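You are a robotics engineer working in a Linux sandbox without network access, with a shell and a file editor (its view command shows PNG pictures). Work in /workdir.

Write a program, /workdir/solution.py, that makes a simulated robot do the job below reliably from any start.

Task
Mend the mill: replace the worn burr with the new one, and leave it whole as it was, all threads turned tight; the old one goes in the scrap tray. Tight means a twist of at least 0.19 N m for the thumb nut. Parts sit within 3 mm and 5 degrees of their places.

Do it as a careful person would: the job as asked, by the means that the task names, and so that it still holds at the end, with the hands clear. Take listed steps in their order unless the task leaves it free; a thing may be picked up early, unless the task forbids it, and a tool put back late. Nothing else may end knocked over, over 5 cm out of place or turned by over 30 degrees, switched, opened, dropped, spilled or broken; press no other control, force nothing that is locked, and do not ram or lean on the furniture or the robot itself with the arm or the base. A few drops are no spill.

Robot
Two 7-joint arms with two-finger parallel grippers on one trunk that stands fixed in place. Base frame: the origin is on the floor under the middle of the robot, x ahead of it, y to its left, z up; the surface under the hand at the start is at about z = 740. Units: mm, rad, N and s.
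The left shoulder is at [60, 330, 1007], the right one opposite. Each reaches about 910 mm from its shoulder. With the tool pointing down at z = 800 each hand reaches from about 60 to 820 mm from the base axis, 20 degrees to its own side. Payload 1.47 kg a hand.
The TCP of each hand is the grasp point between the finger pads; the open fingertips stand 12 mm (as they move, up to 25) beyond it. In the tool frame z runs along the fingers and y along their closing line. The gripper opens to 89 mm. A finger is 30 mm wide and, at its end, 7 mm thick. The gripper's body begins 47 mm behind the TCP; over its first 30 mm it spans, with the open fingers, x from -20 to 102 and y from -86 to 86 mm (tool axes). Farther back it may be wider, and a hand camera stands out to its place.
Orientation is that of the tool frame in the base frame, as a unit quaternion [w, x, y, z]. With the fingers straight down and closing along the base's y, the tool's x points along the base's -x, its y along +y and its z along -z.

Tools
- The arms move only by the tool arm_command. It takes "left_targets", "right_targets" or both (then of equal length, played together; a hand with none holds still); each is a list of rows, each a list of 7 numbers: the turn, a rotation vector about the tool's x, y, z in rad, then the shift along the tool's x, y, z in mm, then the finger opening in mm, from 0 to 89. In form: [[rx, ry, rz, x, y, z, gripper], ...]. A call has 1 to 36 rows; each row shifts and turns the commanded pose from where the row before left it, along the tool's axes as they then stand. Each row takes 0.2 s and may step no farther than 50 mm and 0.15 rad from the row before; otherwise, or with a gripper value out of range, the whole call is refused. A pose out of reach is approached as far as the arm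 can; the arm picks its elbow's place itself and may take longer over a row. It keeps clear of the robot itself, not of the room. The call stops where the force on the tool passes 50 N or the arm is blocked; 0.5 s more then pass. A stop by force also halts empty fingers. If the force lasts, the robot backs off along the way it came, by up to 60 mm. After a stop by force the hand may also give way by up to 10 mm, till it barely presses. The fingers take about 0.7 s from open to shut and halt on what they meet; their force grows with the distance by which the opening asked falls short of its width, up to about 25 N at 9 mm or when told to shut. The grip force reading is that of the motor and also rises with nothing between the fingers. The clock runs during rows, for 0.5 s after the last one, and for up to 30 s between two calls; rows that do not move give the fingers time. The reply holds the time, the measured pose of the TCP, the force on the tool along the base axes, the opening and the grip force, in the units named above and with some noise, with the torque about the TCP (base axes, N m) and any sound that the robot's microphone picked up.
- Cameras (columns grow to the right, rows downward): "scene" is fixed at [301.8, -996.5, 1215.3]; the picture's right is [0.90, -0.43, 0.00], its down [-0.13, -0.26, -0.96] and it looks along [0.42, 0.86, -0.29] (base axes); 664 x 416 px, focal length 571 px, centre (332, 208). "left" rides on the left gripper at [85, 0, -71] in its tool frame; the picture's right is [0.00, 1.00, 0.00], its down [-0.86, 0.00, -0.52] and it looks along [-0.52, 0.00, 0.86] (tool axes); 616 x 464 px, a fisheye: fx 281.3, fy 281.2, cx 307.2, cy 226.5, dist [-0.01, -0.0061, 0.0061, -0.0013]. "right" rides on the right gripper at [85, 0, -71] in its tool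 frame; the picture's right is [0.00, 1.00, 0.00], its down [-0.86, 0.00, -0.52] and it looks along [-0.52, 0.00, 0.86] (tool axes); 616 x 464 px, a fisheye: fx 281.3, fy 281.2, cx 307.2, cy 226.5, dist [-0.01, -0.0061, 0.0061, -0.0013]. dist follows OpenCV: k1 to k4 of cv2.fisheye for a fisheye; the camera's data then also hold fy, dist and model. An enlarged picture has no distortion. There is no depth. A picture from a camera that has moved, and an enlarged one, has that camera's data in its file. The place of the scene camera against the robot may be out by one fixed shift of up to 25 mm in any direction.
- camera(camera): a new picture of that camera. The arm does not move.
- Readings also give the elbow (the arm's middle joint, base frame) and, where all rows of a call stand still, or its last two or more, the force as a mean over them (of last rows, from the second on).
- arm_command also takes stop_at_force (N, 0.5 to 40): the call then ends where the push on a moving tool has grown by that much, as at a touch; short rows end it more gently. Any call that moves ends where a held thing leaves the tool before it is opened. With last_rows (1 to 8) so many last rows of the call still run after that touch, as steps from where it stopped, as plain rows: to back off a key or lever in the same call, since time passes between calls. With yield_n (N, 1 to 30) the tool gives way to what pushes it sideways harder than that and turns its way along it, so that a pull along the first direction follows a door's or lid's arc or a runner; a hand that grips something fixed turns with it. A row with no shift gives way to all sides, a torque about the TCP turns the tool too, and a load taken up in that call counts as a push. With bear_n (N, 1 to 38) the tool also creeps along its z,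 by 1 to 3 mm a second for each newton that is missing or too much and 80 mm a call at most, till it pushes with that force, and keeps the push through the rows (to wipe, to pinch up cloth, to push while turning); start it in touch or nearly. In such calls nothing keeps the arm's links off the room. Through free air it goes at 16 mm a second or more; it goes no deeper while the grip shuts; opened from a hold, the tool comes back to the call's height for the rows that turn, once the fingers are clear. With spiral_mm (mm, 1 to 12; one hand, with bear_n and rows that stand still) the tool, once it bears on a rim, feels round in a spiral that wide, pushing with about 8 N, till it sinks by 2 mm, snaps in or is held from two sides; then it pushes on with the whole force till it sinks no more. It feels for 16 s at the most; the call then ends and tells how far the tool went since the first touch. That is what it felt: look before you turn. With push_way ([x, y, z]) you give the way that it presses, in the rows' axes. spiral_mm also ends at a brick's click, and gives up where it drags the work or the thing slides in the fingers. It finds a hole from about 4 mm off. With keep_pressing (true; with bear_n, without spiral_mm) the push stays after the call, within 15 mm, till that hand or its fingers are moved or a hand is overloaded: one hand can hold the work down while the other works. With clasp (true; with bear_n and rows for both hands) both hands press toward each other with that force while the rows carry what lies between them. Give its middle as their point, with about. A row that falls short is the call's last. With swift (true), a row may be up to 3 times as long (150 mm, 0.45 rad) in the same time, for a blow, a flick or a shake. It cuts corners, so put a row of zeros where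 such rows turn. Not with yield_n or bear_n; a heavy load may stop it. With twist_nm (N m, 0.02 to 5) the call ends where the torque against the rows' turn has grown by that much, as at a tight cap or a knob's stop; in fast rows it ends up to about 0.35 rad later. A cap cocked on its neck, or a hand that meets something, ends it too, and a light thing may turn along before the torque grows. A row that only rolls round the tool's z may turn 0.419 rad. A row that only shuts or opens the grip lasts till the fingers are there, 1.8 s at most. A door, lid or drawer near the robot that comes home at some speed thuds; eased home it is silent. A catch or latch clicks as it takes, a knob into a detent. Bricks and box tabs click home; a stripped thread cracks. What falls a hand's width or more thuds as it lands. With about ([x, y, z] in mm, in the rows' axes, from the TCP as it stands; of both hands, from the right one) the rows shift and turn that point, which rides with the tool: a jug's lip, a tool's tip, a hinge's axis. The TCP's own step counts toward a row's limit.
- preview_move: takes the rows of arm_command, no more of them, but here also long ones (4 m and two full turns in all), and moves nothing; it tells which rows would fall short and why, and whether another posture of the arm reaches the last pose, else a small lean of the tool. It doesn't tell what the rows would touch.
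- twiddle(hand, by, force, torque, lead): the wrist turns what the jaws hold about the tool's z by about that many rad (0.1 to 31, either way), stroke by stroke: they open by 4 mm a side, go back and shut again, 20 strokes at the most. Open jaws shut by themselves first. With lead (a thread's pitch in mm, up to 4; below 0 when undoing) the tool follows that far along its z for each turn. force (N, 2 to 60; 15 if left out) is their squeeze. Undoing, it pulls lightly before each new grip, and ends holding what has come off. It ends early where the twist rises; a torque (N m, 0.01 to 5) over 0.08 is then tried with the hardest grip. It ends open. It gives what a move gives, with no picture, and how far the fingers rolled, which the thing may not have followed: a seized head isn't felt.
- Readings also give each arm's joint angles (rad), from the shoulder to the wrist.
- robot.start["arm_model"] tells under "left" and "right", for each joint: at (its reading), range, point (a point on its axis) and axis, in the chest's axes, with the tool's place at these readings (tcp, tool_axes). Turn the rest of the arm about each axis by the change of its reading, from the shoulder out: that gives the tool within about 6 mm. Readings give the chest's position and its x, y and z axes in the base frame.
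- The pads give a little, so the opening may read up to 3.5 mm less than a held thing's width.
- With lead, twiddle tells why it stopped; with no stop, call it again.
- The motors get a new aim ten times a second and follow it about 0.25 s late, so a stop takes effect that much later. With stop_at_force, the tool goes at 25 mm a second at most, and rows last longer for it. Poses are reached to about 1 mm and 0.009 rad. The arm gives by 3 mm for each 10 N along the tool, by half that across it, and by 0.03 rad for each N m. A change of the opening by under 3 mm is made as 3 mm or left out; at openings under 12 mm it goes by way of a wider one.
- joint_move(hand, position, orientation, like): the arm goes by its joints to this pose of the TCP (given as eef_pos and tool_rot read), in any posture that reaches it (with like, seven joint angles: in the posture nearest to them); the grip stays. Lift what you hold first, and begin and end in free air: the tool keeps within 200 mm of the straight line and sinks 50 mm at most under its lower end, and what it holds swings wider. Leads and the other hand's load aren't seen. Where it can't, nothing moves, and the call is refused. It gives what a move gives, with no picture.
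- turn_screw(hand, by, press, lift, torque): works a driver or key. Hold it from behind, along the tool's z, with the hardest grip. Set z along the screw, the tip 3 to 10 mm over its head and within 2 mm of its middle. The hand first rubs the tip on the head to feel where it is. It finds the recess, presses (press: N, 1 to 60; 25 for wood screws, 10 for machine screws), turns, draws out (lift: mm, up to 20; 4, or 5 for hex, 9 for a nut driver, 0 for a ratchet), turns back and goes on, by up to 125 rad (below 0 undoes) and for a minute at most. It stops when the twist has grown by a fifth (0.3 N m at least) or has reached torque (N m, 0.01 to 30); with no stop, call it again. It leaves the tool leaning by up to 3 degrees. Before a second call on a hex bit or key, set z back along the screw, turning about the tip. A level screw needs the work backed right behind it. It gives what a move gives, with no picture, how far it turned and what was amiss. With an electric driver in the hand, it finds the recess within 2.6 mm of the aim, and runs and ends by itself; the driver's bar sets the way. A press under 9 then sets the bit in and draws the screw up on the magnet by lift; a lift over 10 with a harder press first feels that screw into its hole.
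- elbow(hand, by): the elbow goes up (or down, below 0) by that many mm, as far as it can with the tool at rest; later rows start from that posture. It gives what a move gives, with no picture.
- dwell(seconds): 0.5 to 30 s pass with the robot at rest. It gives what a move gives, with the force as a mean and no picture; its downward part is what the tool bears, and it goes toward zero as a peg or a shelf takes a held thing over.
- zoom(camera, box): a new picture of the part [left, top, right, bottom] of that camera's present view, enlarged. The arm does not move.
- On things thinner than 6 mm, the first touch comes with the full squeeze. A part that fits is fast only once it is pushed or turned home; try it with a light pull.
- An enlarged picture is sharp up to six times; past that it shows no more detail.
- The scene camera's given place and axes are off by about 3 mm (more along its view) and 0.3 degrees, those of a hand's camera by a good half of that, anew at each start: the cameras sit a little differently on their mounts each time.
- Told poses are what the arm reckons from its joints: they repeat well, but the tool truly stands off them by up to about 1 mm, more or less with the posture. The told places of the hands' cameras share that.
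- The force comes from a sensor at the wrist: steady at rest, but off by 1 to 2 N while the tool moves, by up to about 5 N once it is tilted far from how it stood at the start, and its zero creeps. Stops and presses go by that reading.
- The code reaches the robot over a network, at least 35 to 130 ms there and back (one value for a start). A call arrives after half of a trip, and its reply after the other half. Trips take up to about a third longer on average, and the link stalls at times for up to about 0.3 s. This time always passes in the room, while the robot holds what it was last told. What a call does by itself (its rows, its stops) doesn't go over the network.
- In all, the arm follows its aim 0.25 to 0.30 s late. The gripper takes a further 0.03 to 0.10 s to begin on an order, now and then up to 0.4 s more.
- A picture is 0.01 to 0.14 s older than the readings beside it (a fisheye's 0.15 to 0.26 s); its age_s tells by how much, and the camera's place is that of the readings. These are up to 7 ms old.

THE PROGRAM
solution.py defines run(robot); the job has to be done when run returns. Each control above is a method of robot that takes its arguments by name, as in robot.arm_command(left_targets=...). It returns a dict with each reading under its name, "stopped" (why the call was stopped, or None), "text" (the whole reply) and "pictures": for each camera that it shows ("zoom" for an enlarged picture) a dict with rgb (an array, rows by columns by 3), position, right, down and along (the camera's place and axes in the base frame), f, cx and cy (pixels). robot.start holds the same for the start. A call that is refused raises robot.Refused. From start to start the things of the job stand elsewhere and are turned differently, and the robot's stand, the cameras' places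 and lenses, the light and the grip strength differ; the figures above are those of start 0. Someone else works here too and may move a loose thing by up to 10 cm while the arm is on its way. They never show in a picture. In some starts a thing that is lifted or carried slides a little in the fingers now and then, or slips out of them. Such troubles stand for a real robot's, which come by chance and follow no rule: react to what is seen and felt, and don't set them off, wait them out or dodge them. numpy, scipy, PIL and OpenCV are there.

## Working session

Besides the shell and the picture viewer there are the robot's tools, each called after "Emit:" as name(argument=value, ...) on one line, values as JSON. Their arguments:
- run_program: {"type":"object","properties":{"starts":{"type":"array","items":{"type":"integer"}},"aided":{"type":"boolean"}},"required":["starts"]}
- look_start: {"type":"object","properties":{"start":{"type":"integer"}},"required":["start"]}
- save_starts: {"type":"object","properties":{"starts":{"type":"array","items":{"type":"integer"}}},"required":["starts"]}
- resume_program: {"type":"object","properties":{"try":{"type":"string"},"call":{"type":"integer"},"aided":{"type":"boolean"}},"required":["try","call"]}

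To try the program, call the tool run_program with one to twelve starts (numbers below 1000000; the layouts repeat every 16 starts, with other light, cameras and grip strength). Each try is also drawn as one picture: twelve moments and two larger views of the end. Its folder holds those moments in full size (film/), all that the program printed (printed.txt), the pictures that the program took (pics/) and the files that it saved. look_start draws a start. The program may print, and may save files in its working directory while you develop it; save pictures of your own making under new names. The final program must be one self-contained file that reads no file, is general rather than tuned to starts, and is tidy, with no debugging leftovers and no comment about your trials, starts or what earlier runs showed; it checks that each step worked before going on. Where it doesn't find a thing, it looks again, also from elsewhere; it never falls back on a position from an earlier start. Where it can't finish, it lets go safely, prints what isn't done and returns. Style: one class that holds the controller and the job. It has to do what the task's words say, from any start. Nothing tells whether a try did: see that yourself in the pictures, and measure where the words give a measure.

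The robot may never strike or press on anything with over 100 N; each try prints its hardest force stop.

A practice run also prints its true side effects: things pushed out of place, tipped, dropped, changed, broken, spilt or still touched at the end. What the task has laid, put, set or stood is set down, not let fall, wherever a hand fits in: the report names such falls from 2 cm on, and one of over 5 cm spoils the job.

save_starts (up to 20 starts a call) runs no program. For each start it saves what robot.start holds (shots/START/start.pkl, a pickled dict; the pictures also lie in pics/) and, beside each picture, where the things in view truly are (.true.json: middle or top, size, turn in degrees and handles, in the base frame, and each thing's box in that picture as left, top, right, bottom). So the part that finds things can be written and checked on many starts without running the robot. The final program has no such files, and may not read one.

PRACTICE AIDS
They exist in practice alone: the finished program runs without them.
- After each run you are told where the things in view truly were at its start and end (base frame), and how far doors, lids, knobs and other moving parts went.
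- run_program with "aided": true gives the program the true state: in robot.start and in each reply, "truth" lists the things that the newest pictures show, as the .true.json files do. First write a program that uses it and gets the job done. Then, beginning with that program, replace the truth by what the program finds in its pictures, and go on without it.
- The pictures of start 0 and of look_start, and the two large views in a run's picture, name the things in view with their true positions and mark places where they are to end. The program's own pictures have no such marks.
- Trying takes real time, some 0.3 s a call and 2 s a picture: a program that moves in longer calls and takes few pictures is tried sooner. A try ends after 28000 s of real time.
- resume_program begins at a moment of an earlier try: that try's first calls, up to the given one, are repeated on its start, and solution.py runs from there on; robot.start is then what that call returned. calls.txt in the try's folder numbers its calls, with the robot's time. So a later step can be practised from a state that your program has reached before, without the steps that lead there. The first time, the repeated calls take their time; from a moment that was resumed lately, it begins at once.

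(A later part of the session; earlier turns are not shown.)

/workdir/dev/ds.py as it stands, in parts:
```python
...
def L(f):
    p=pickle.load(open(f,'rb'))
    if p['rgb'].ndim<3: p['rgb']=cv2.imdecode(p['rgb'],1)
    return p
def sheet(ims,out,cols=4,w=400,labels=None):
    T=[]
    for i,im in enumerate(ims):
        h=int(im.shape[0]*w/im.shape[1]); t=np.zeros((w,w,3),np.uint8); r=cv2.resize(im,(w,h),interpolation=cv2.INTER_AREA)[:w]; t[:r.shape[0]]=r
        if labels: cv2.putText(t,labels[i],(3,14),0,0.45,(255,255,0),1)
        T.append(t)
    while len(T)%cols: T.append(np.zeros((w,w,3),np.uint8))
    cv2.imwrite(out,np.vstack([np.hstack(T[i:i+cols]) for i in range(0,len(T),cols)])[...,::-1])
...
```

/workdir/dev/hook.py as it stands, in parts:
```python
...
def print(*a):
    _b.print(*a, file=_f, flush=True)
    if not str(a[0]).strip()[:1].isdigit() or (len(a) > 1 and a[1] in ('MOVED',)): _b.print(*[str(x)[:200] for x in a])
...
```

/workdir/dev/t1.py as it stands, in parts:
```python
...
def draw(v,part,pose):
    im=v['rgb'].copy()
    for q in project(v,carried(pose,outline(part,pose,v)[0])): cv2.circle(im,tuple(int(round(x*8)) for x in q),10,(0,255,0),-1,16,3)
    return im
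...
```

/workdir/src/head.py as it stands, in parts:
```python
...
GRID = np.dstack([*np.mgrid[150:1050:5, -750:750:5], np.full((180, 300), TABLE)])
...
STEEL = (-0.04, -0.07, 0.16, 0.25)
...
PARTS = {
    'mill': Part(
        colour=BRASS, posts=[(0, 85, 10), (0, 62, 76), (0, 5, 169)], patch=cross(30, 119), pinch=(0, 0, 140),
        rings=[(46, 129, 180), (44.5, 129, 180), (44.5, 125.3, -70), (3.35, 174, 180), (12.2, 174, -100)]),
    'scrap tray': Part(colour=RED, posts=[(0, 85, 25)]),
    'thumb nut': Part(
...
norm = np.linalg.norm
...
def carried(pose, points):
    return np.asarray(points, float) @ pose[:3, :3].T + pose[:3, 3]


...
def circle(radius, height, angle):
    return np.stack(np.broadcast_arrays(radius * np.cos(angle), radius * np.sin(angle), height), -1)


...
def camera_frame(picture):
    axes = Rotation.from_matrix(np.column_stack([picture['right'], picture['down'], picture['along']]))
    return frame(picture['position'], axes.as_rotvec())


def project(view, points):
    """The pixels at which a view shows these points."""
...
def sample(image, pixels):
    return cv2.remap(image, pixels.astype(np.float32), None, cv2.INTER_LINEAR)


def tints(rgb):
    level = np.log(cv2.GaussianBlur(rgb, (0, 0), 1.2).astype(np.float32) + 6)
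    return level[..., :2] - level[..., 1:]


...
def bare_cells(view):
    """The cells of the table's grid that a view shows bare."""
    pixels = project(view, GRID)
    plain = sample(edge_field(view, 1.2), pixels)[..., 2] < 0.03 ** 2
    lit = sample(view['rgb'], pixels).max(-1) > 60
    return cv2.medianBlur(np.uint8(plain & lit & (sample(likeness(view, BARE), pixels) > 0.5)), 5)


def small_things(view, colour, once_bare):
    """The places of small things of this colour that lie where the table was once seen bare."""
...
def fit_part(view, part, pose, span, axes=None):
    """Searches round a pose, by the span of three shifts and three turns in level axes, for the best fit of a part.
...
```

View /workdir/runs/030_start43/film.png

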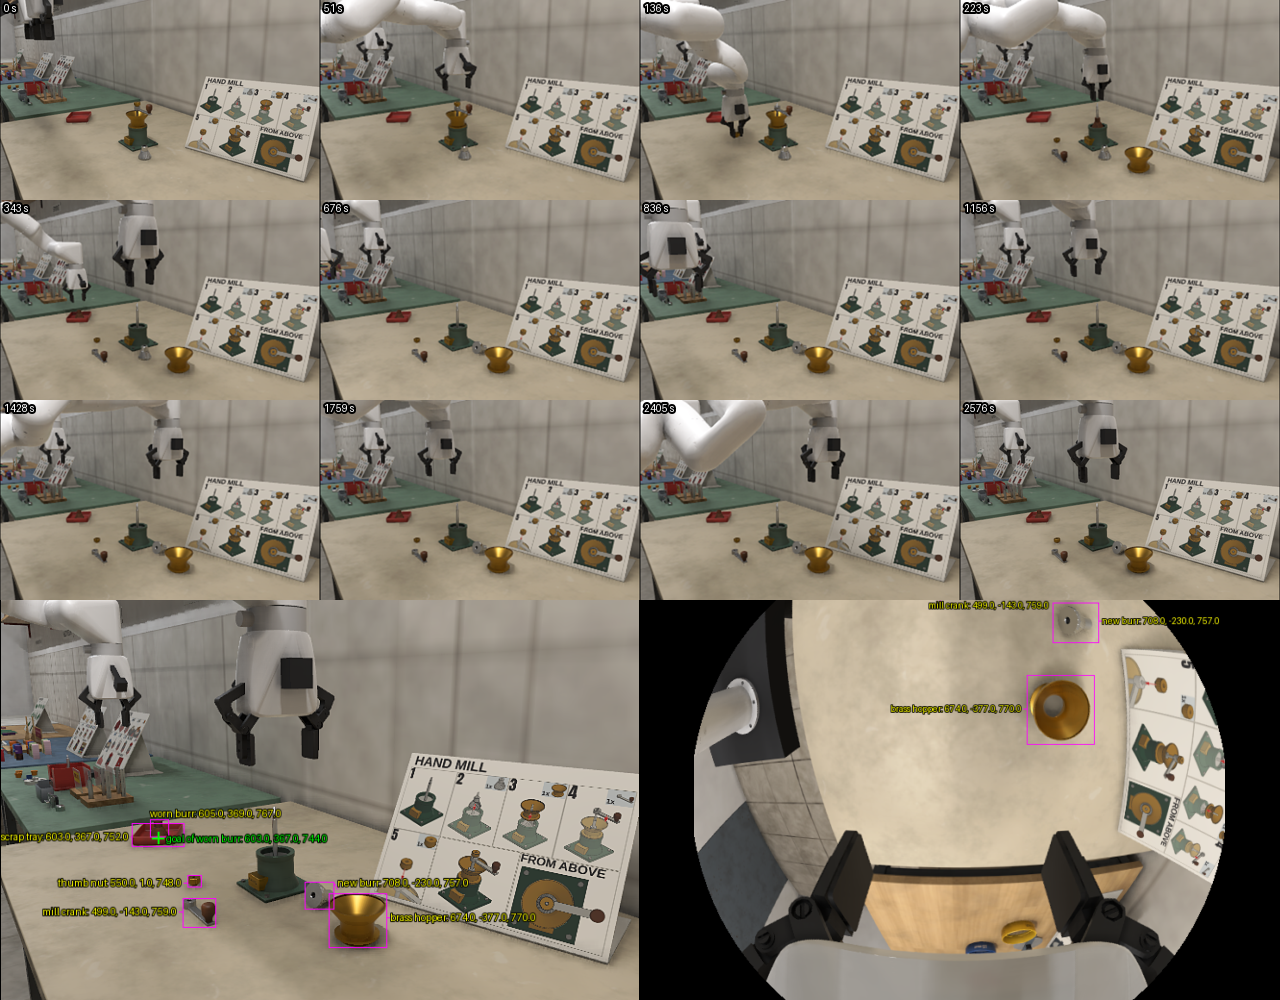

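```bash
cd /workdir && cat dev/dr.py; grep -n -E "PLAN|Trying|PREVIEW|UNFOLD|score 0\.(5[5-9]|[6-9])" runs/030_start43/log.txt | awk -F: '$1>120' | cut -c1-220 | head -50; cd dev; python dr.py ../pics/s1.png 3 ../runs/030_start43/{34,36,38,53,55,59}_*.pkl
```

```text
# draw fits: python dev/dr.py out cols files
from t1 import *
fs=sys.argv[3:]; ims=[]
for f in fs:
    v=L(f); ims.append(draw(v,PARTS[v['name']],v['found']))
sheet(ims,sys.argv[1],int(sys.argv[2]),min(616,1850//int(sys.argv[2])),[f.split('/')[-2]+' '+f.split('/')[-1][:-4]+' %.2f'%L(f)['score'] for f in fs])
136: 489.6    58 find_around new burr span 130 score 0.70 at [501.  -97.6 740. ] tilt 0 d [-69.2  -5.3   0. ] [0. 0. 0.] cerr [-207.   132.4    6. ] tilt 107
139: 498.6    60 find_around new burr span 130 score 0.69 at [510.6 -92.4 740. ] tilt 0 d [ -21.5 -101.     0. ] [0. 0. 0.] cerr [-197.4  137.6    6. ] tilt 107
202: 712.6    105 find new burr span 3 score 0.56 at [623.3 -85.5 758.4] tilt 100 d [1.  0.5 0.4] [-0.1 -1.4 -0. ] cerr [-62.  144.4  -2.6] tilt 107 alt 0:0.30 100:0.56 110:0.52
205: 721.0    107 find new burr span 3 score 0.58 at [ 907.6 -512.7  767.2] tilt 112 d [-0.1 -0.   0. ] [0.  0.1 0. ] cerr [ 209.3 -263.6    1.8] tilt 107 alt 0:0.28 110:0.58
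264: 951.0    155 find_around new burr span 130 score 0.70 at [511.6 -96.3 740. ] tilt 0 d [ -59.  -105.9    0. ] [0. 0. 0.] cerr [-196.4  133.7    6. ] tilt 107
283:1007.5    169 find new burr span 3 score 0.71 at [ 950.1 -394.1  764.6] tilt 108 d [-0.2  0.6  0.2] [0.2 0.2 0.1] cerr [ 249.9 -143.7    0.5] tilt 107 alt 0:0.22 110:0.71
285:1007.5    170 find new burr span 3 score 0.55 at [ 917.1 -268.1  759.5] tilt 101 d [ 0.   0.  -0.3] [0.5 0.1 0.1] cerr [210.7 -15.6  -2. ] tilt 107 alt 0:0.09 100:0.55 110:0.53
286:1007.5    PREVIEW no right [ 920.4 -220.8  769.2] lean -10
287:1007.5    PREVIEW no right [ 920.7 -216.9  770.6] lean -20
288:1007.5    PREVIEW no right [ 920.2 -224.1  767. ] lean -0
289:1007.5    PREVIEW no right [ 921.  -212.3  771.2] lean 30
290:1007.5    PREVIEW no right [ 920.5 -218.9  770. ] lean 15
291:1007.5    PREVIEW no right [ 920.2 -224.1  767. ] lean -0
292:1007.5    PREVIEW no left [ 920.7 -216.9  770.6] lean -20
293:1007.5    PREVIEW no left [ 921.  -212.3  771.2] lean 30
294:1007.5    PREVIEW no left [ 920.4 -220.8  769.2] lean -10
295:1007.5    PREVIEW no right [ 919.4 -235.9  771.2] lean 30
296:1007.5    PREVIEW no right [ 919.7 -231.4  770.6] lean -20
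297:1007.5    PREVIEW no left [ 920.2 -224.1  767. ] lean -0
298:1007.5    PREVIEW no right [ 920.  -227.4  769.2] lean -10
299:1007.5    PREVIEW no left [ 920.5 -218.9  770. ] lean 15
300:1007.5    PREVIEW no right [ 919.8 -229.3  770. ] lean 15
301:1007.5    PREVIEW no left [ 920.2 -224.1  767. ] lean -0
302:1007.5    PREVIEW no left [ 919.7 -231.4  770.6] lean -20
303:1007.5    PREVIEW no left [ 920.  -227.4  769.2] lean -10
304:1007.5    PREVIEW no left [ 919.4 -235.9  771.2] lean 30
305:1007.5    PREVIEW no left [ 919.8 -229.3  770. ] lean 15
306:1007.5 PLAN new burr right heading -94 lean -10 twist 1.38 rel 91
307:Trying again: the right hand fell short of its aim.
309:1037.2    172 find new burr span 3 score 0.67 at [ 951.1 -390.6  763.2] tilt 106 d [0.7 0.6 0.5] [-0.7 -1.  -0.2] cerr [ 250.1 -139.7   -0.2] tilt 107 alt 0:0.24 110:0.67
318:1064.4    179 find new burr span 3 score 0.57 at [ 932.9 -521.3  765.8] tilt 110 d [ 0.1 -0.  -0. ] [-0. -0. -0.] cerr [ 233.1 -271.2    1.1] tilt 107 alt 0:0.34 110:0.57
327:1100.2    186 find new burr span 3 score 0.57 at [ 933.  -520.9  765.9] tilt 110 d [ 0.1 -0.1  0. ] [ 0.  -0.2  0. ] cerr [ 233.2 -270.9    1.1] tilt 107 alt 0:0.34 110:0.57
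336:1134.4    193 find_around new burr span 130 score 0.70 at [500.9 -97.6 740. ] tilt 0 d [67.9  9.7  0. ] [0. 0. 0.] cerr [-207.1  132.4    6. ] tilt 107
344:1155.9    198 find_around new burr span 130 score 0.70 at [511.2 -95.4 740. ] tilt 0 d [ 42.3 109.    0. ] [0. 0. 0.] cerr [-196.8  134.6    6. ] tilt 107
363:1227.3 UNFOLD r p [ 520.3 -399.8 1059.7] ln 0 tw 1.72 F [-0.2 -0.1  0.3] T -0.02 o 88.8 q [-0.1 -0.  -0.1  1.8 -0.   1.4 -1.7]
388:1326.8    235 find new burr span 3 score 0.55 at [ 858.8 -362.9  766.5] tilt 111 d [-0.1 -0.1 -0. ] [-0.2  0.1 -0.1] cerr [ 159.4 -113.2    1.4] tilt 107 alt 0:0.24 110:0.55
389:1326.8    236 find new burr span 3 score 0.56 at [ 908.6 -264.5  760.8] tilt 103 d [-0. -0. -0.] [-0.  0. -0.] cerr [203.6 -12.3  -1.4] tilt 107 alt 0:0.11 100:0.56 110:0.56
390:1326.8    PREVIEW no right [ 914.8 -217.8  769.2] lean -10
391:1326.8    PREVIEW no right [ 915.4 -213.9  770.6] lean -20
392:1326.8    PREVIEW no right [ 914.4 -221.1  767. ] lean -0
393:1326.8    PREVIEW no right [ 916.  -209.3  771.2] lean 30
394:1326.8    PREVIEW no right [ 915.1 -215.9  770. ] lean 15
395:1326.8    PREVIEW no left [ 915.4 -213.9  770.6] lean -20
396:1326.8    PREVIEW no right [ 914.4 -221.1  767. ] lean -0
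397:1326.8    PREVIEW no left [ 914.8 -217.8  769.2] lean -10
398:1326.8    PREVIEW no right [ 912.9 -232.8  771.2] lean 30
399:1326.8    PREVIEW no left [ 916.  -209.3  771.2] lean 30
400:1326.8    PREVIEW no right [ 913.5 -228.3  770.6] lean -20
401:1326.8    PREVIEW no right [ 914.  -224.3  769.2] lean -10
402:1326.8    PREVIEW no left [ 915.1 -215.9  770. ] lean 15
```

View /workdir/pics/s1.png

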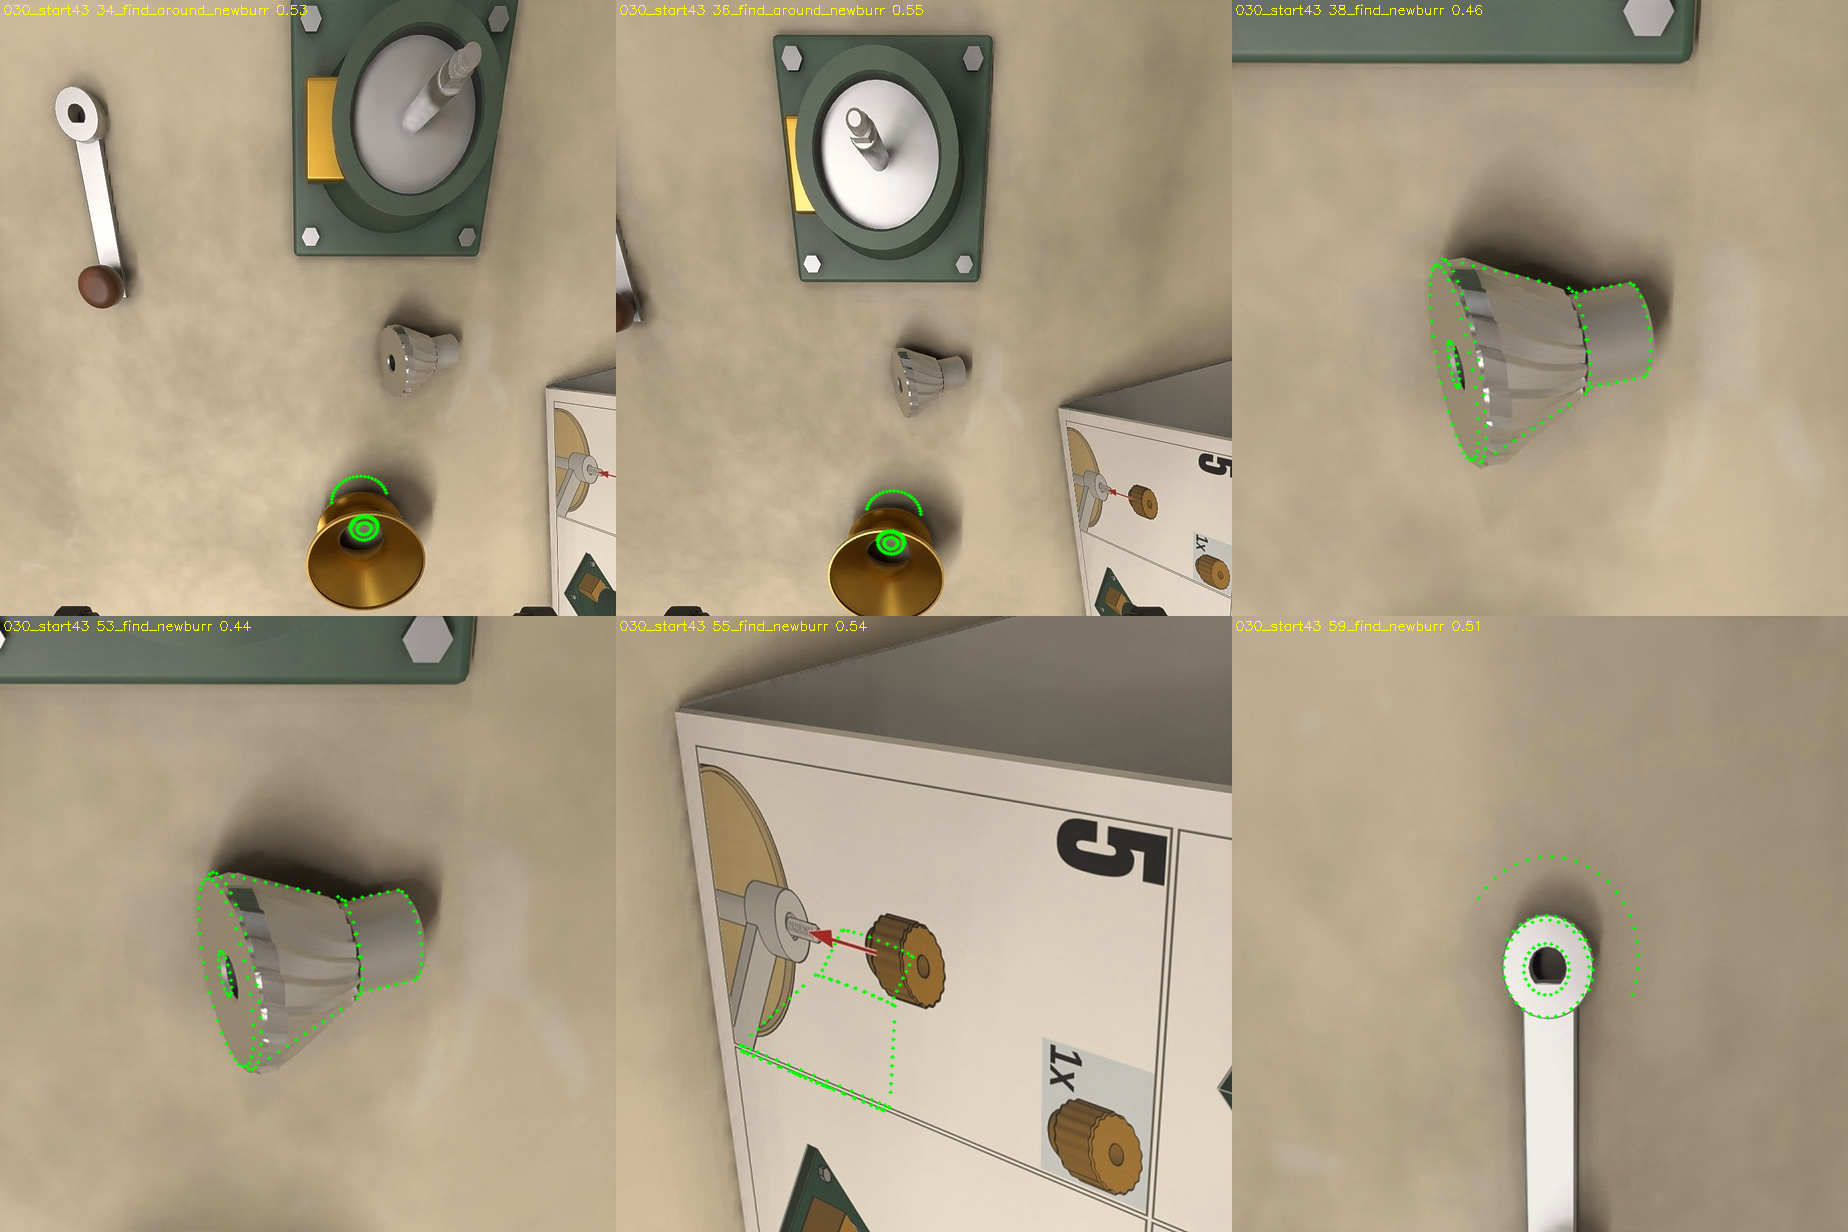

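View /workdir/runs/030_start43/bare.png

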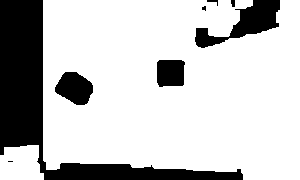

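```bash
cd /workdir/dev && cat t1.py ds.py | head -70; grep -E "find (new|worn) burr .*tilt (9|10|11)[0-9] d.*cerr \[ *-?[0-4]\.[0-9]* +-?[0-4]\.[0-9]* " ../runs/*/log.txt | cut -c1-200 | head -60
```

```text
import sys,time; sys.path[:0]=['/workdir/dev','/workdir/src']
from ds import *
from head import *
np.set_printoptions(precision=2,suppress=True,linewidth=190)
RUNS=['011_start0','011_start3','012_start1','012_start3','012_start5','012_start6','012_start7']
CAL=pickle.load(open('/workdir/dev/cal.pkl','rb')); CAL['012_start5']=np.array([0,0,0,0,0,0,.25,2.4])
TN={'thumb nut':'thumb nut','crank':'mill crank','hopper':'brass hopper','worn burr':'worn burr','new burr':'new burr'}
def table(r,h):
    p=L(glob.glob(f'/workdir/runs/{r}/*_{"over" if h=="right" else "overL"}.pkl')[0]); p['pose']=camera_frame(p)
    G=np.array([[[x,y,740] for x in range(350,750,10)] for y in range(-400,450,10)],float); uv=project(p,G); ok=(uv>0).all(-1)&(uv<[615,300]).all(-1)
    return np.median(sample(tints(p['rgb']),uv)[ok],0)
def V(r,tag,k=0):
    f=sorted(glob.glob(f'/workdir/runs/{r}/*_{tag}.pkl'))
    if not f: return None
    p=L(f[k]); c=CAL[r] if p['hand']=='right' else np.zeros(8)
    p['pose']=camera_frame(p)@frame(c[:3],c[3:6]); p['table']=table(r,p['hand']); p['shift']=c[6:8]
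    T=np.eye(4); T[:3,3],T[:3,:3]=p['tool']; p['T']=p['tool']=T; return p
def true(p,n):
    t=p['truth'][TN[n]]; c=np.array(t['centre'][:2])+p['shift']; a=np.radians(t['yaw'])
    if n=='crank': c-=43*np.array([np.cos(a),np.sin(a)])
    return standing(c,t['foot_top_z'][0],a),t
def draw(v,part,pose):
    im=v['rgb'].copy()
    for q in project(v,carried(pose,outline(part,pose,v)[0])): cv2.circle(im,tuple(int(round(x*8)) for x in q),10,(0,255,0),-1,16,3)
    return im
if __name__=='__main__':
  ims=[]
  for tag,n in [('nut_in','thumb nut'),('thumb_fit','thumb nut'),('worn_in','worn burr'),('new_fit','new burr'),('mill_fit','crank'),('hop_in','hopper'),('brass_fit','hopper')]:
    for r in RUNS:
        v=V(r,tag)
        if v is None: continue
        part=PARTS[n]; p0=v['T']@inverse(grip_on(part)); t0=time.time()
        span=[8,8,8,.2,.2,0] if n=='hopper' else [9,1.5,9,0,.35,.2*(n in('crank','thumb nut'))]
        pose,e=fit_part(v,part,p0,span); c=0; d=inverse(p0)@pose; T,t=true(v,n)
        print(tag,r,'rel',d[:3,3],np.degrees(turn_of(d)),'vs truth',(pose-T)[:3,3],'tilt',t['tilt'],'e %.2f c %.2f  %.1fs'%(e,c,time.time()-t0))
        if r in('011_start0','012_start1','012_start7'): ims.append(draw(v,part,pose))
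  sheet(ims,'/workdir/pics/s1.png',5,380)
import sys,glob,pickle,cv2,numpy as np
def L(f):
    p=pickle.load(open(f,'rb'))
    if p['rgb'].ndim<3: p['rgb']=cv2.imdecode(p['rgb'],1)
    return p
def sheet(ims,out,cols=4,w=400,labels=None):
    T=[]
    for i,im in enumerate(ims):
        h=int(im.shape[0]*w/im.shape[1]); t=np.zeros((w,w,3),np.uint8); r=cv2.resize(im,(w,h),interpolation=cv2.INTER_AREA)[:w]; t[:r.shape[0]]=r
        if labels: cv2.putText(t,labels[i],(3,14),0,0.45,(255,255,0),1)
        T.append(t)
    while len(T)%cols: T.append(np.zeros((w,w,3),np.uint8))
    cv2.imwrite(out,np.vstack([np.hstack(T[i:i+cols]) for i in range(0,len(T),cols)])[...,::-1])
if __name__=='__main__':
    fs=sys.argv[4:]
    sheet([L(f)['rgb'] for f in fs],sys.argv[1],int(sys.argv[2]),int(sys.argv[3]),[f.split('/')[-2][4:]+' '+f.split('/')[-1][:-4] for f in fs])
../runs/024_start25/log.txt: 689.7    116 find new burr span 3 score 0.52 at [ 842.3 -130.4  760.7] tilt 103 d [-0.  -0.3 -0. ] [-0.5  0.1 -0.1] cerr [ 0.5 -1.  -1.4] tilt 107 alt 0:0.25 100:0.52 110:
../runs/024_start30/log.txt: 500.7    43 find worn burr span 3 score 0.64 at [309.9 -90.3 762.3] tilt 105 d [0.1 0.1 0. ] [ 0.2 -0.2  0. ] cerr [-0.2  0.4 -0.7] tilt 107 alt 0:0.28 110:0.65
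../runs/024_start30/log.txt: 517.7    44 find worn burr span 3 score 0.85 at [310.5 -90.2 763.3] tilt 106 d [ 0.5 -0.2  0. ] [-0.3 -0.6 -0.1] cerr [ 0.3  0.2 -0.2] tilt 107 alt 0:0.28 100:0.84 110:0.8
../runs/030_start43/log.txt: 377.6    38 find new burr span 3 score 0.46 at [ 686.1 -231.5  762.1] tilt 105 d [0.1 1.1 0.1] [ 1.7 -0.2  0.4] cerr [ 0.2  1.  -0.7] tilt 107 alt 0:0.25 100:0.46 110:0.45
../runs/030_start43/log.txt: 448.4    53 find new burr span 3 score 0.44 at [ 686.2 -231.9  762. ] tilt 105 d [0.7 1.6 0.1] [ 2.3 -0.9  0.6] cerr [ 0.3  0.7 -0.8] tilt 107 alt 0:0.23 110:0.45
../runs/030_start43/log.txt:1908.8    358 find new burr span 3 score 0.44 at [ 686.3 -231.7  761.9] tilt 105 d [ 2.4  0.7 -0. ] [ 1.1 -3.   0.4] cerr [ 0.4  1.1 -0.8] tilt 107 alt 0:0.24 110:0.44
../runs/030_start47/log.txt: 301.6    27 find worn burr span 3 score 0.62 at [380.9 120.9 764.1] tilt 107 d [-0.1  0.  -0. ] [0.1 0.1 0. ] cerr [-1.6  2.8  0.3] tilt 107 alt 0:0.22 110:0.62
../runs/030_start47/log.txt: 312.9    28 find worn burr span 3 score 0.80 at [383.4 119.9 763.3] tilt 106 d [ 0.1 -0.  -0. ] [-0.  -0.1 -0. ] cerr [ 0.8  1.7 -0.2] tilt 107 alt 0:0.20 110:0.81
```

```bash
cd /workdir/dev && cat > prof1.py <<'E'
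from t1 import *
fs=[]
for f in sorted(glob.glob('/workdir/runs/0[23]*/*_find_*burr.pkl')):
    if 'around' in f: continue
    v=L(f); t=v['truth'].get(v['name'])
    if t and (t.get('tilt') or 0)>60 and norm(carried(v['found'],(0,0,23))-t['centre'])<8: fs.append(f); print(f,'%.2f'%v['score'], t['tilt'])
pickle.dump(fs,open('lying.pkl','wb'))
ims=[]
for f in fs[:8]:
    v=L(f); c=project(v,carried(v['found'],(0,0,23))).astype(int); s=int(v['f']/norm(v['found'][:3,3]-v['pose'][:3,3])*40)
    im=v['rgb'][max(0,c[1]-s):c[1]+s,max(0,c[0]-s):c[0]+s]; ims.append(cv2.resize(im,(460,460),interpolation=cv2.INTER_CUBIC))
sheet(ims,'/workdir/pics/s1.png',4,460)
E
python prof1.py
```

```text
/workdir/runs/024_start25/116_find_newburr.pkl 0.52 107
/workdir/runs/024_start30/43_find_wornburr.pkl 0.64 107
/workdir/runs/024_start30/44_find_wornburr.pkl 0.85 107
/workdir/runs/030_start43/358_find_newburr.pkl 0.44 107
/workdir/runs/030_start43/38_find_newburr.pkl 0.46 107
/workdir/runs/030_start43/53_find_newburr.pkl 0.44 107
/workdir/runs/030_start47/27_find_wornburr.pkl 0.62 107
/workdir/runs/030_start47/28_find_wornburr.pkl 0.80 107
```

View /workdir/pics/s1.png

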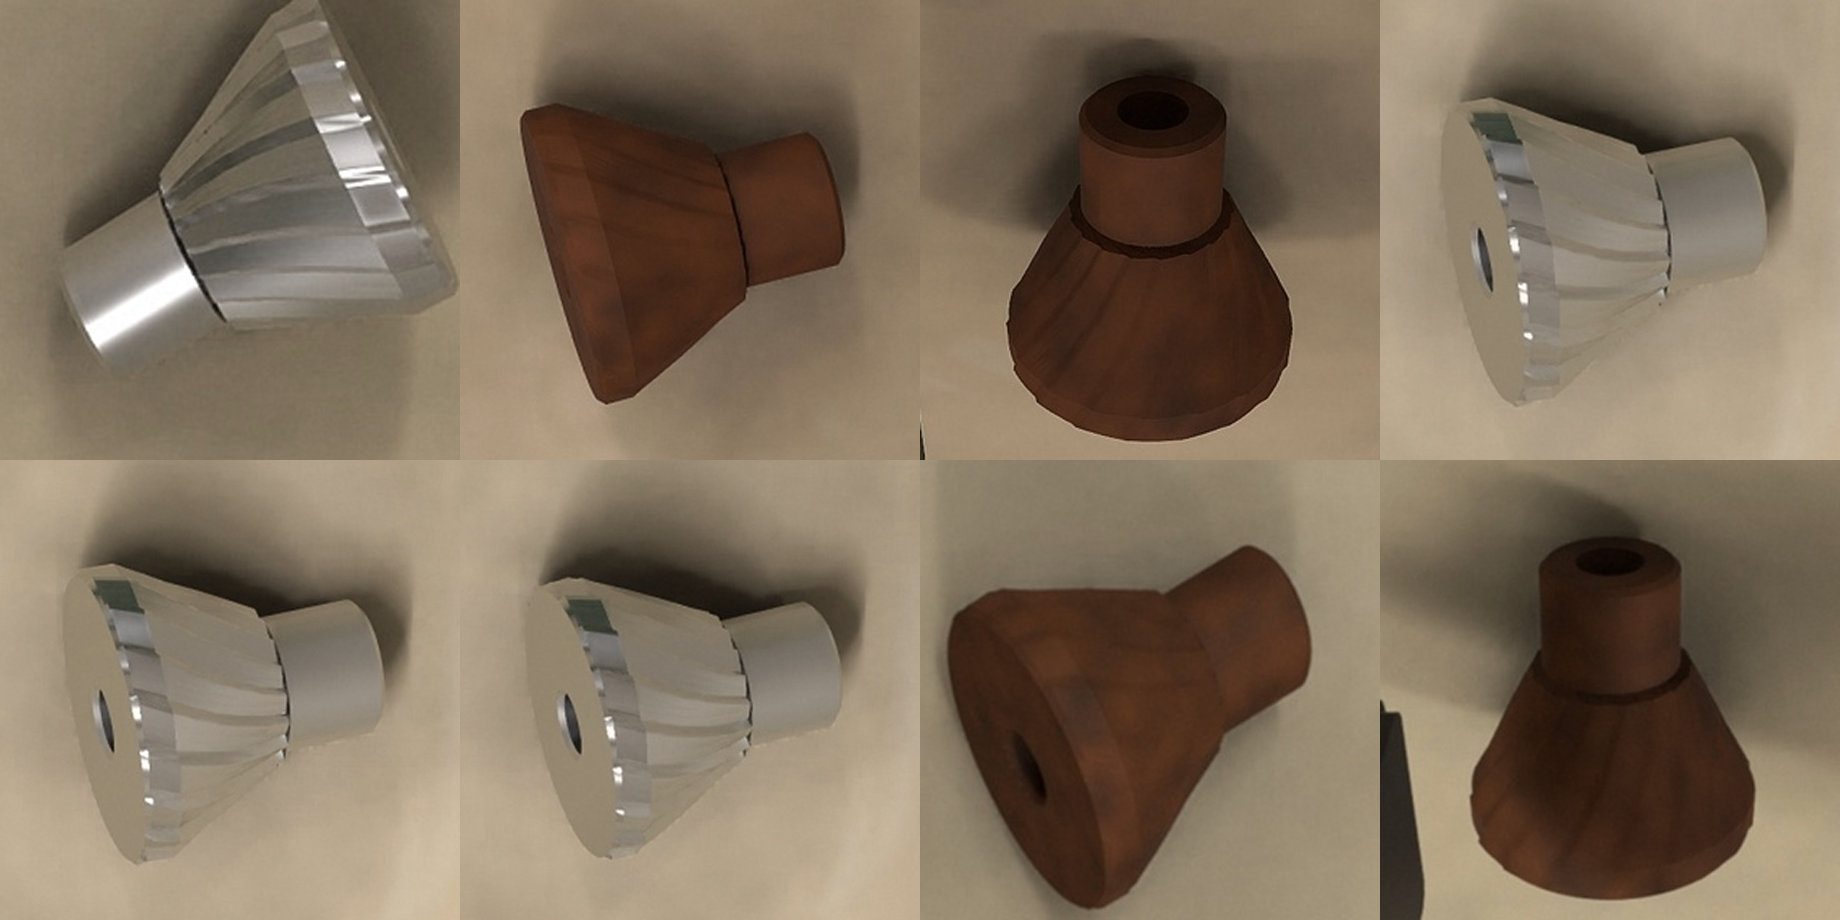

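```bash
cd /workdir/dev && cat > prof2.py <<'E'
from t1 import *
import dataclasses
fs=pickle.load(open('lying.pkl','rb')); VS=[L(f) for f in fs]
def ev(cut,show=None):
    out=[];ims=[]
    for v in VS:
        part=dataclasses.replace(PARTS[v['name']],bodies=[(0,cut)])
        p,s=fit_part(v,part,v['found'],(3,3,1,0,0.1,0.27)); out.append(s); ims.append(draw(v,part,p))
    if show: sheet(ims,show,4,460)
    return np.array(out)
for r0,r1,z1,r2,z2 in [(23,23.6,5,12.5,30),(23.6,23.6,5,12.5,30),(23,23.5,5,12.8,30),(23.3,23.3,5,12.5,30),(23,24,5,12.5,30),(23,23.6,4,12.5,30),(23,23.6,6,12.5,30),(23,23,5,12.5,30),(23,23.6,5,13,29.5)]:
    cut=[(5.35,0),(r0,0),(r1,z1),(r2,z2),(11,z2),(11,45.5),(5.35,46)]
    o=ev(cut); print(r0,r1,z1,r2,z2,o,'%.3f'%o.mean(),flush=True)
ev([(5.35,0),(23,0),(23.6,5),(12.5,30),(11,30),(11,45.5),(5.35,46)],'/workdir/pics/s1.png')
E
time python prof2.py
```

```text
23 23.6 5 12.5 30 [0.58 0.7  0.9  0.48 0.52 0.53 0.78 0.83] 0.664
23.6 23.6 5 12.5 30 [0.59 0.7  0.9  0.47 0.53 0.5  0.77 0.83] 0.661
23 23.5 5 12.8 30 [0.56 0.68 0.87 0.48 0.53 0.52 0.75 0.81] 0.650
23.3 23.3 5 12.5 30 [0.58 0.68 0.88 0.47 0.5  0.51 0.77 0.83] 0.654
23 24 5 12.5 30 [0.57 0.73 0.9  0.5  0.55 0.55 0.78 0.84] 0.675
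23 23.6 4 12.5 30 [0.58 0.68 0.89 0.47 0.51 0.5  0.76 0.83] 0.653
23 23.6 6 12.5 30 [0.57 0.71 0.9  0.48 0.54 0.54 0.77 0.84] 0.669
23 23 5 12.5 30 [0.58 0.67 0.86 0.47 0.5  0.52 0.75 0.81] 0.645
23 23.6 5 13 29.5 [0.57 0.7  0.91 0.5  0.55 0.54 0.77 0.83] 0.669
real	0m22.638s
user	0m22.274s
sys	0m0.941s
```

```bash
cd /workdir/dev && sed -i 's/^for r0,r1,z1,r2,z2 in .*/for r0,r1,z1,r2,z2 in [(23,24,5.5,12.5,30),(23.5,24,5.5,12.5,30),(23,24.3,5.5,12.5,30),(23,24,5.5,13,29.5),(23,24,6,13,30),(23.5,24.3,6,13,30),(22.5,24,6,13,30),(23,24,6,12.8,29.5)]:/' prof2.py && sed -i 's/^ev(.*/ev([(5.35,0),(23,0),(24,5.5),(12.8,30),(11,30),(11,45.5),(5.35,46)],"\/workdir\/pics\/s1.png")/' prof2.py && python prof2.py
```

```text
23 24 5.5 12.5 30 [0.57 0.74 0.9  0.5  0.55 0.54 0.77 0.83] 0.675
23.5 24 5.5 12.5 30 [0.6  0.73 0.91 0.5  0.55 0.54 0.77 0.82] 0.676
23 24.3 5.5 12.5 30 [0.56 0.76 0.9  0.49 0.54 0.54 0.77 0.82] 0.674
23 24 5.5 13 29.5 [0.57 0.74 0.91 0.52 0.55 0.55 0.76 0.83] 0.677
23 24 6 13 30 [0.5  0.73 0.88 0.49 0.52 0.51 0.73 0.8 ] 0.645
23.5 24.3 6 13 30 [0.52 0.72 0.84 0.48 0.52 0.51 0.71 0.77] 0.634
22.5 24 6 13 30 [0.48 0.71 0.88 0.51 0.52 0.51 0.71 0.79] 0.638
23 24 6 12.8 29.5 [0.6  0.74 0.91 0.52 0.55 0.56 0.77 0.83] 0.684
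```

```bash
cd /workdir && ls runs/030_start43/pics | wc -l; ls runs/030_start43/pics | sed -n '100,130p' | tr '\n' ' '; cat runs/030_start43/pics/$(ls runs/030_start43/pics | grep json | sed -n 60p); ls dev; sed -n 1,40p dev/ed.py
```

```text
1306
1062_zoom.png 1066_right.json 1066_right.png 1067_zoom.json 1067_zoom.png 1068_zoom.json 1068_zoom.png 1073_right.json 1073_right.png 1074_zoom.json 1074_zoom.png 1075_zoom.json 1075_zoom.png 1076_zoom.json 1076_zoom.png 1077_zoom.json 1077_zoom.png 1081_right.json 1081_right.png 1082_zoom.json 1082_zoom.png 1083_zoom.json 1083_zoom.png 1087_right.json 1087_right.png 1088_zoom.json 1088_zoom.png 1089_zoom.json 1089_zoom.png 108_zoom.json 108_zoom.png {"position": [508.7, -83.2, 1108.8], "right": [1.0, 0.0, -0.0003], "down": [0.0002, -0.8543, 0.5198], "along": [-0.0002, -0.5198, -0.8543], "f": 487.8, "cx": 317.3, "cy": 527.7, "age_s": 0.222}a1.py
base.py
cal.pkl
crop.py
dr.py
ds.py
e1.py
e2.py
e3.py
e4.py
e5.py
e6.py
e7.py
e8.py
ed.py
hook.py
inject.py
lying.pkl
m1.py
m2.py
m3.py
m4.py
m5.py
m6.py
m7.py
mont.py
prof1.py
prof2.py
rect.py
sum.sh
t1.py
t10.py
t11.py
t12.py
t2.py
t3.py
t4.py
t5.py
t6.py
t7.py
t8.py
t9.py
v0.py
class Ed:
    def __init__(s,f): s.f=f; s.s=open(f).read()
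    def __call__(s,a,b,n=1):
        assert s.s.count(a)==n,(s.s.count(a),a)
        s.s=s.s.replace(a,b); open(s.f,'w').write(s.s)
H=Ed('/workdir/src/head.py'); J=Ed('/workdir/src/job.py')
```

```bash
cd /workdir/dev && cat > t13.py <<'E'
from t1 import *
import json,os,head
def wide(run,hand='right'):
    fs=sorted(glob.glob(f'/workdir/runs/{run}/pics/*_{hand}.json'),key=lambda f:int(os.path.basename(f).split('_')[0]))
    for f in fs:
        d=json.load(open(f)); d['rgb']=cv2.imread(f[:-4]+'png')[...,::-1].copy(); d['pose']=camera_frame(d); d['n']=int(os.path.basename(f).split('_')[0]); yield d
def proper(g,k=5):
    o=cv2.morphologyEx(g,cv2.MORPH_OPEN,np.ones((k,k),np.uint8))
    n,lab,st,_=cv2.connectedComponentsWithStats(o,connectivity=4)
    return np.uint8(lab==1+st[1:,4].argmax())
if __name__=='__main__':
  vs=list(wide('030_start43'))[1:]
  px=project(vs[0],GRID[20:-10,20:-20]); lit=sample(vs[0]['rgb'],px).max(-1)>60; tint=np.median(sample(tints(vs[0]['rgb']),px)[lit],0)
  ims=[]; bare=np.zeros((180,300),bool); bare2=bare.copy()
  for v in vs[:40]:
    v['table']=tint; g=bare_cells(v); p=proper(g)
    bare|=cv2.morphologyEx(g,cv2.MORPH_OPEN,np.ones((11,11),np.uint8))>0
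    bare2|=proper(g,11)>0
    im=sample(v['rgb'],project(v,GRID)); ov=im.copy(); ov[g>0]=(ov[g>0]*0.5+(127,0,0)).astype(np.uint8); ov[p>0]=(im[p>0]*0.5+(0,127,0)).astype(np.uint8)
    for s in small_things(v,STEEL,bare): cv2.circle(ov,(int((s[1]+750)/5),int((s[0]-150)/5)),5,(0,0,255),1)
    ims.append(ov[::-1,::-1])
  ims=ims[:34]+[np.dstack([np.uint8(b[::-1,::-1])*255]*3) for b in (bare,bare2)]
  cv2.imwrite('/workdir/pics/s1.png',np.vstack([np.hstack(ims[i:i+6]) for i in range(0,36,6)])[...,::-1])
E
python t13.py
```

```text
(no output)
```

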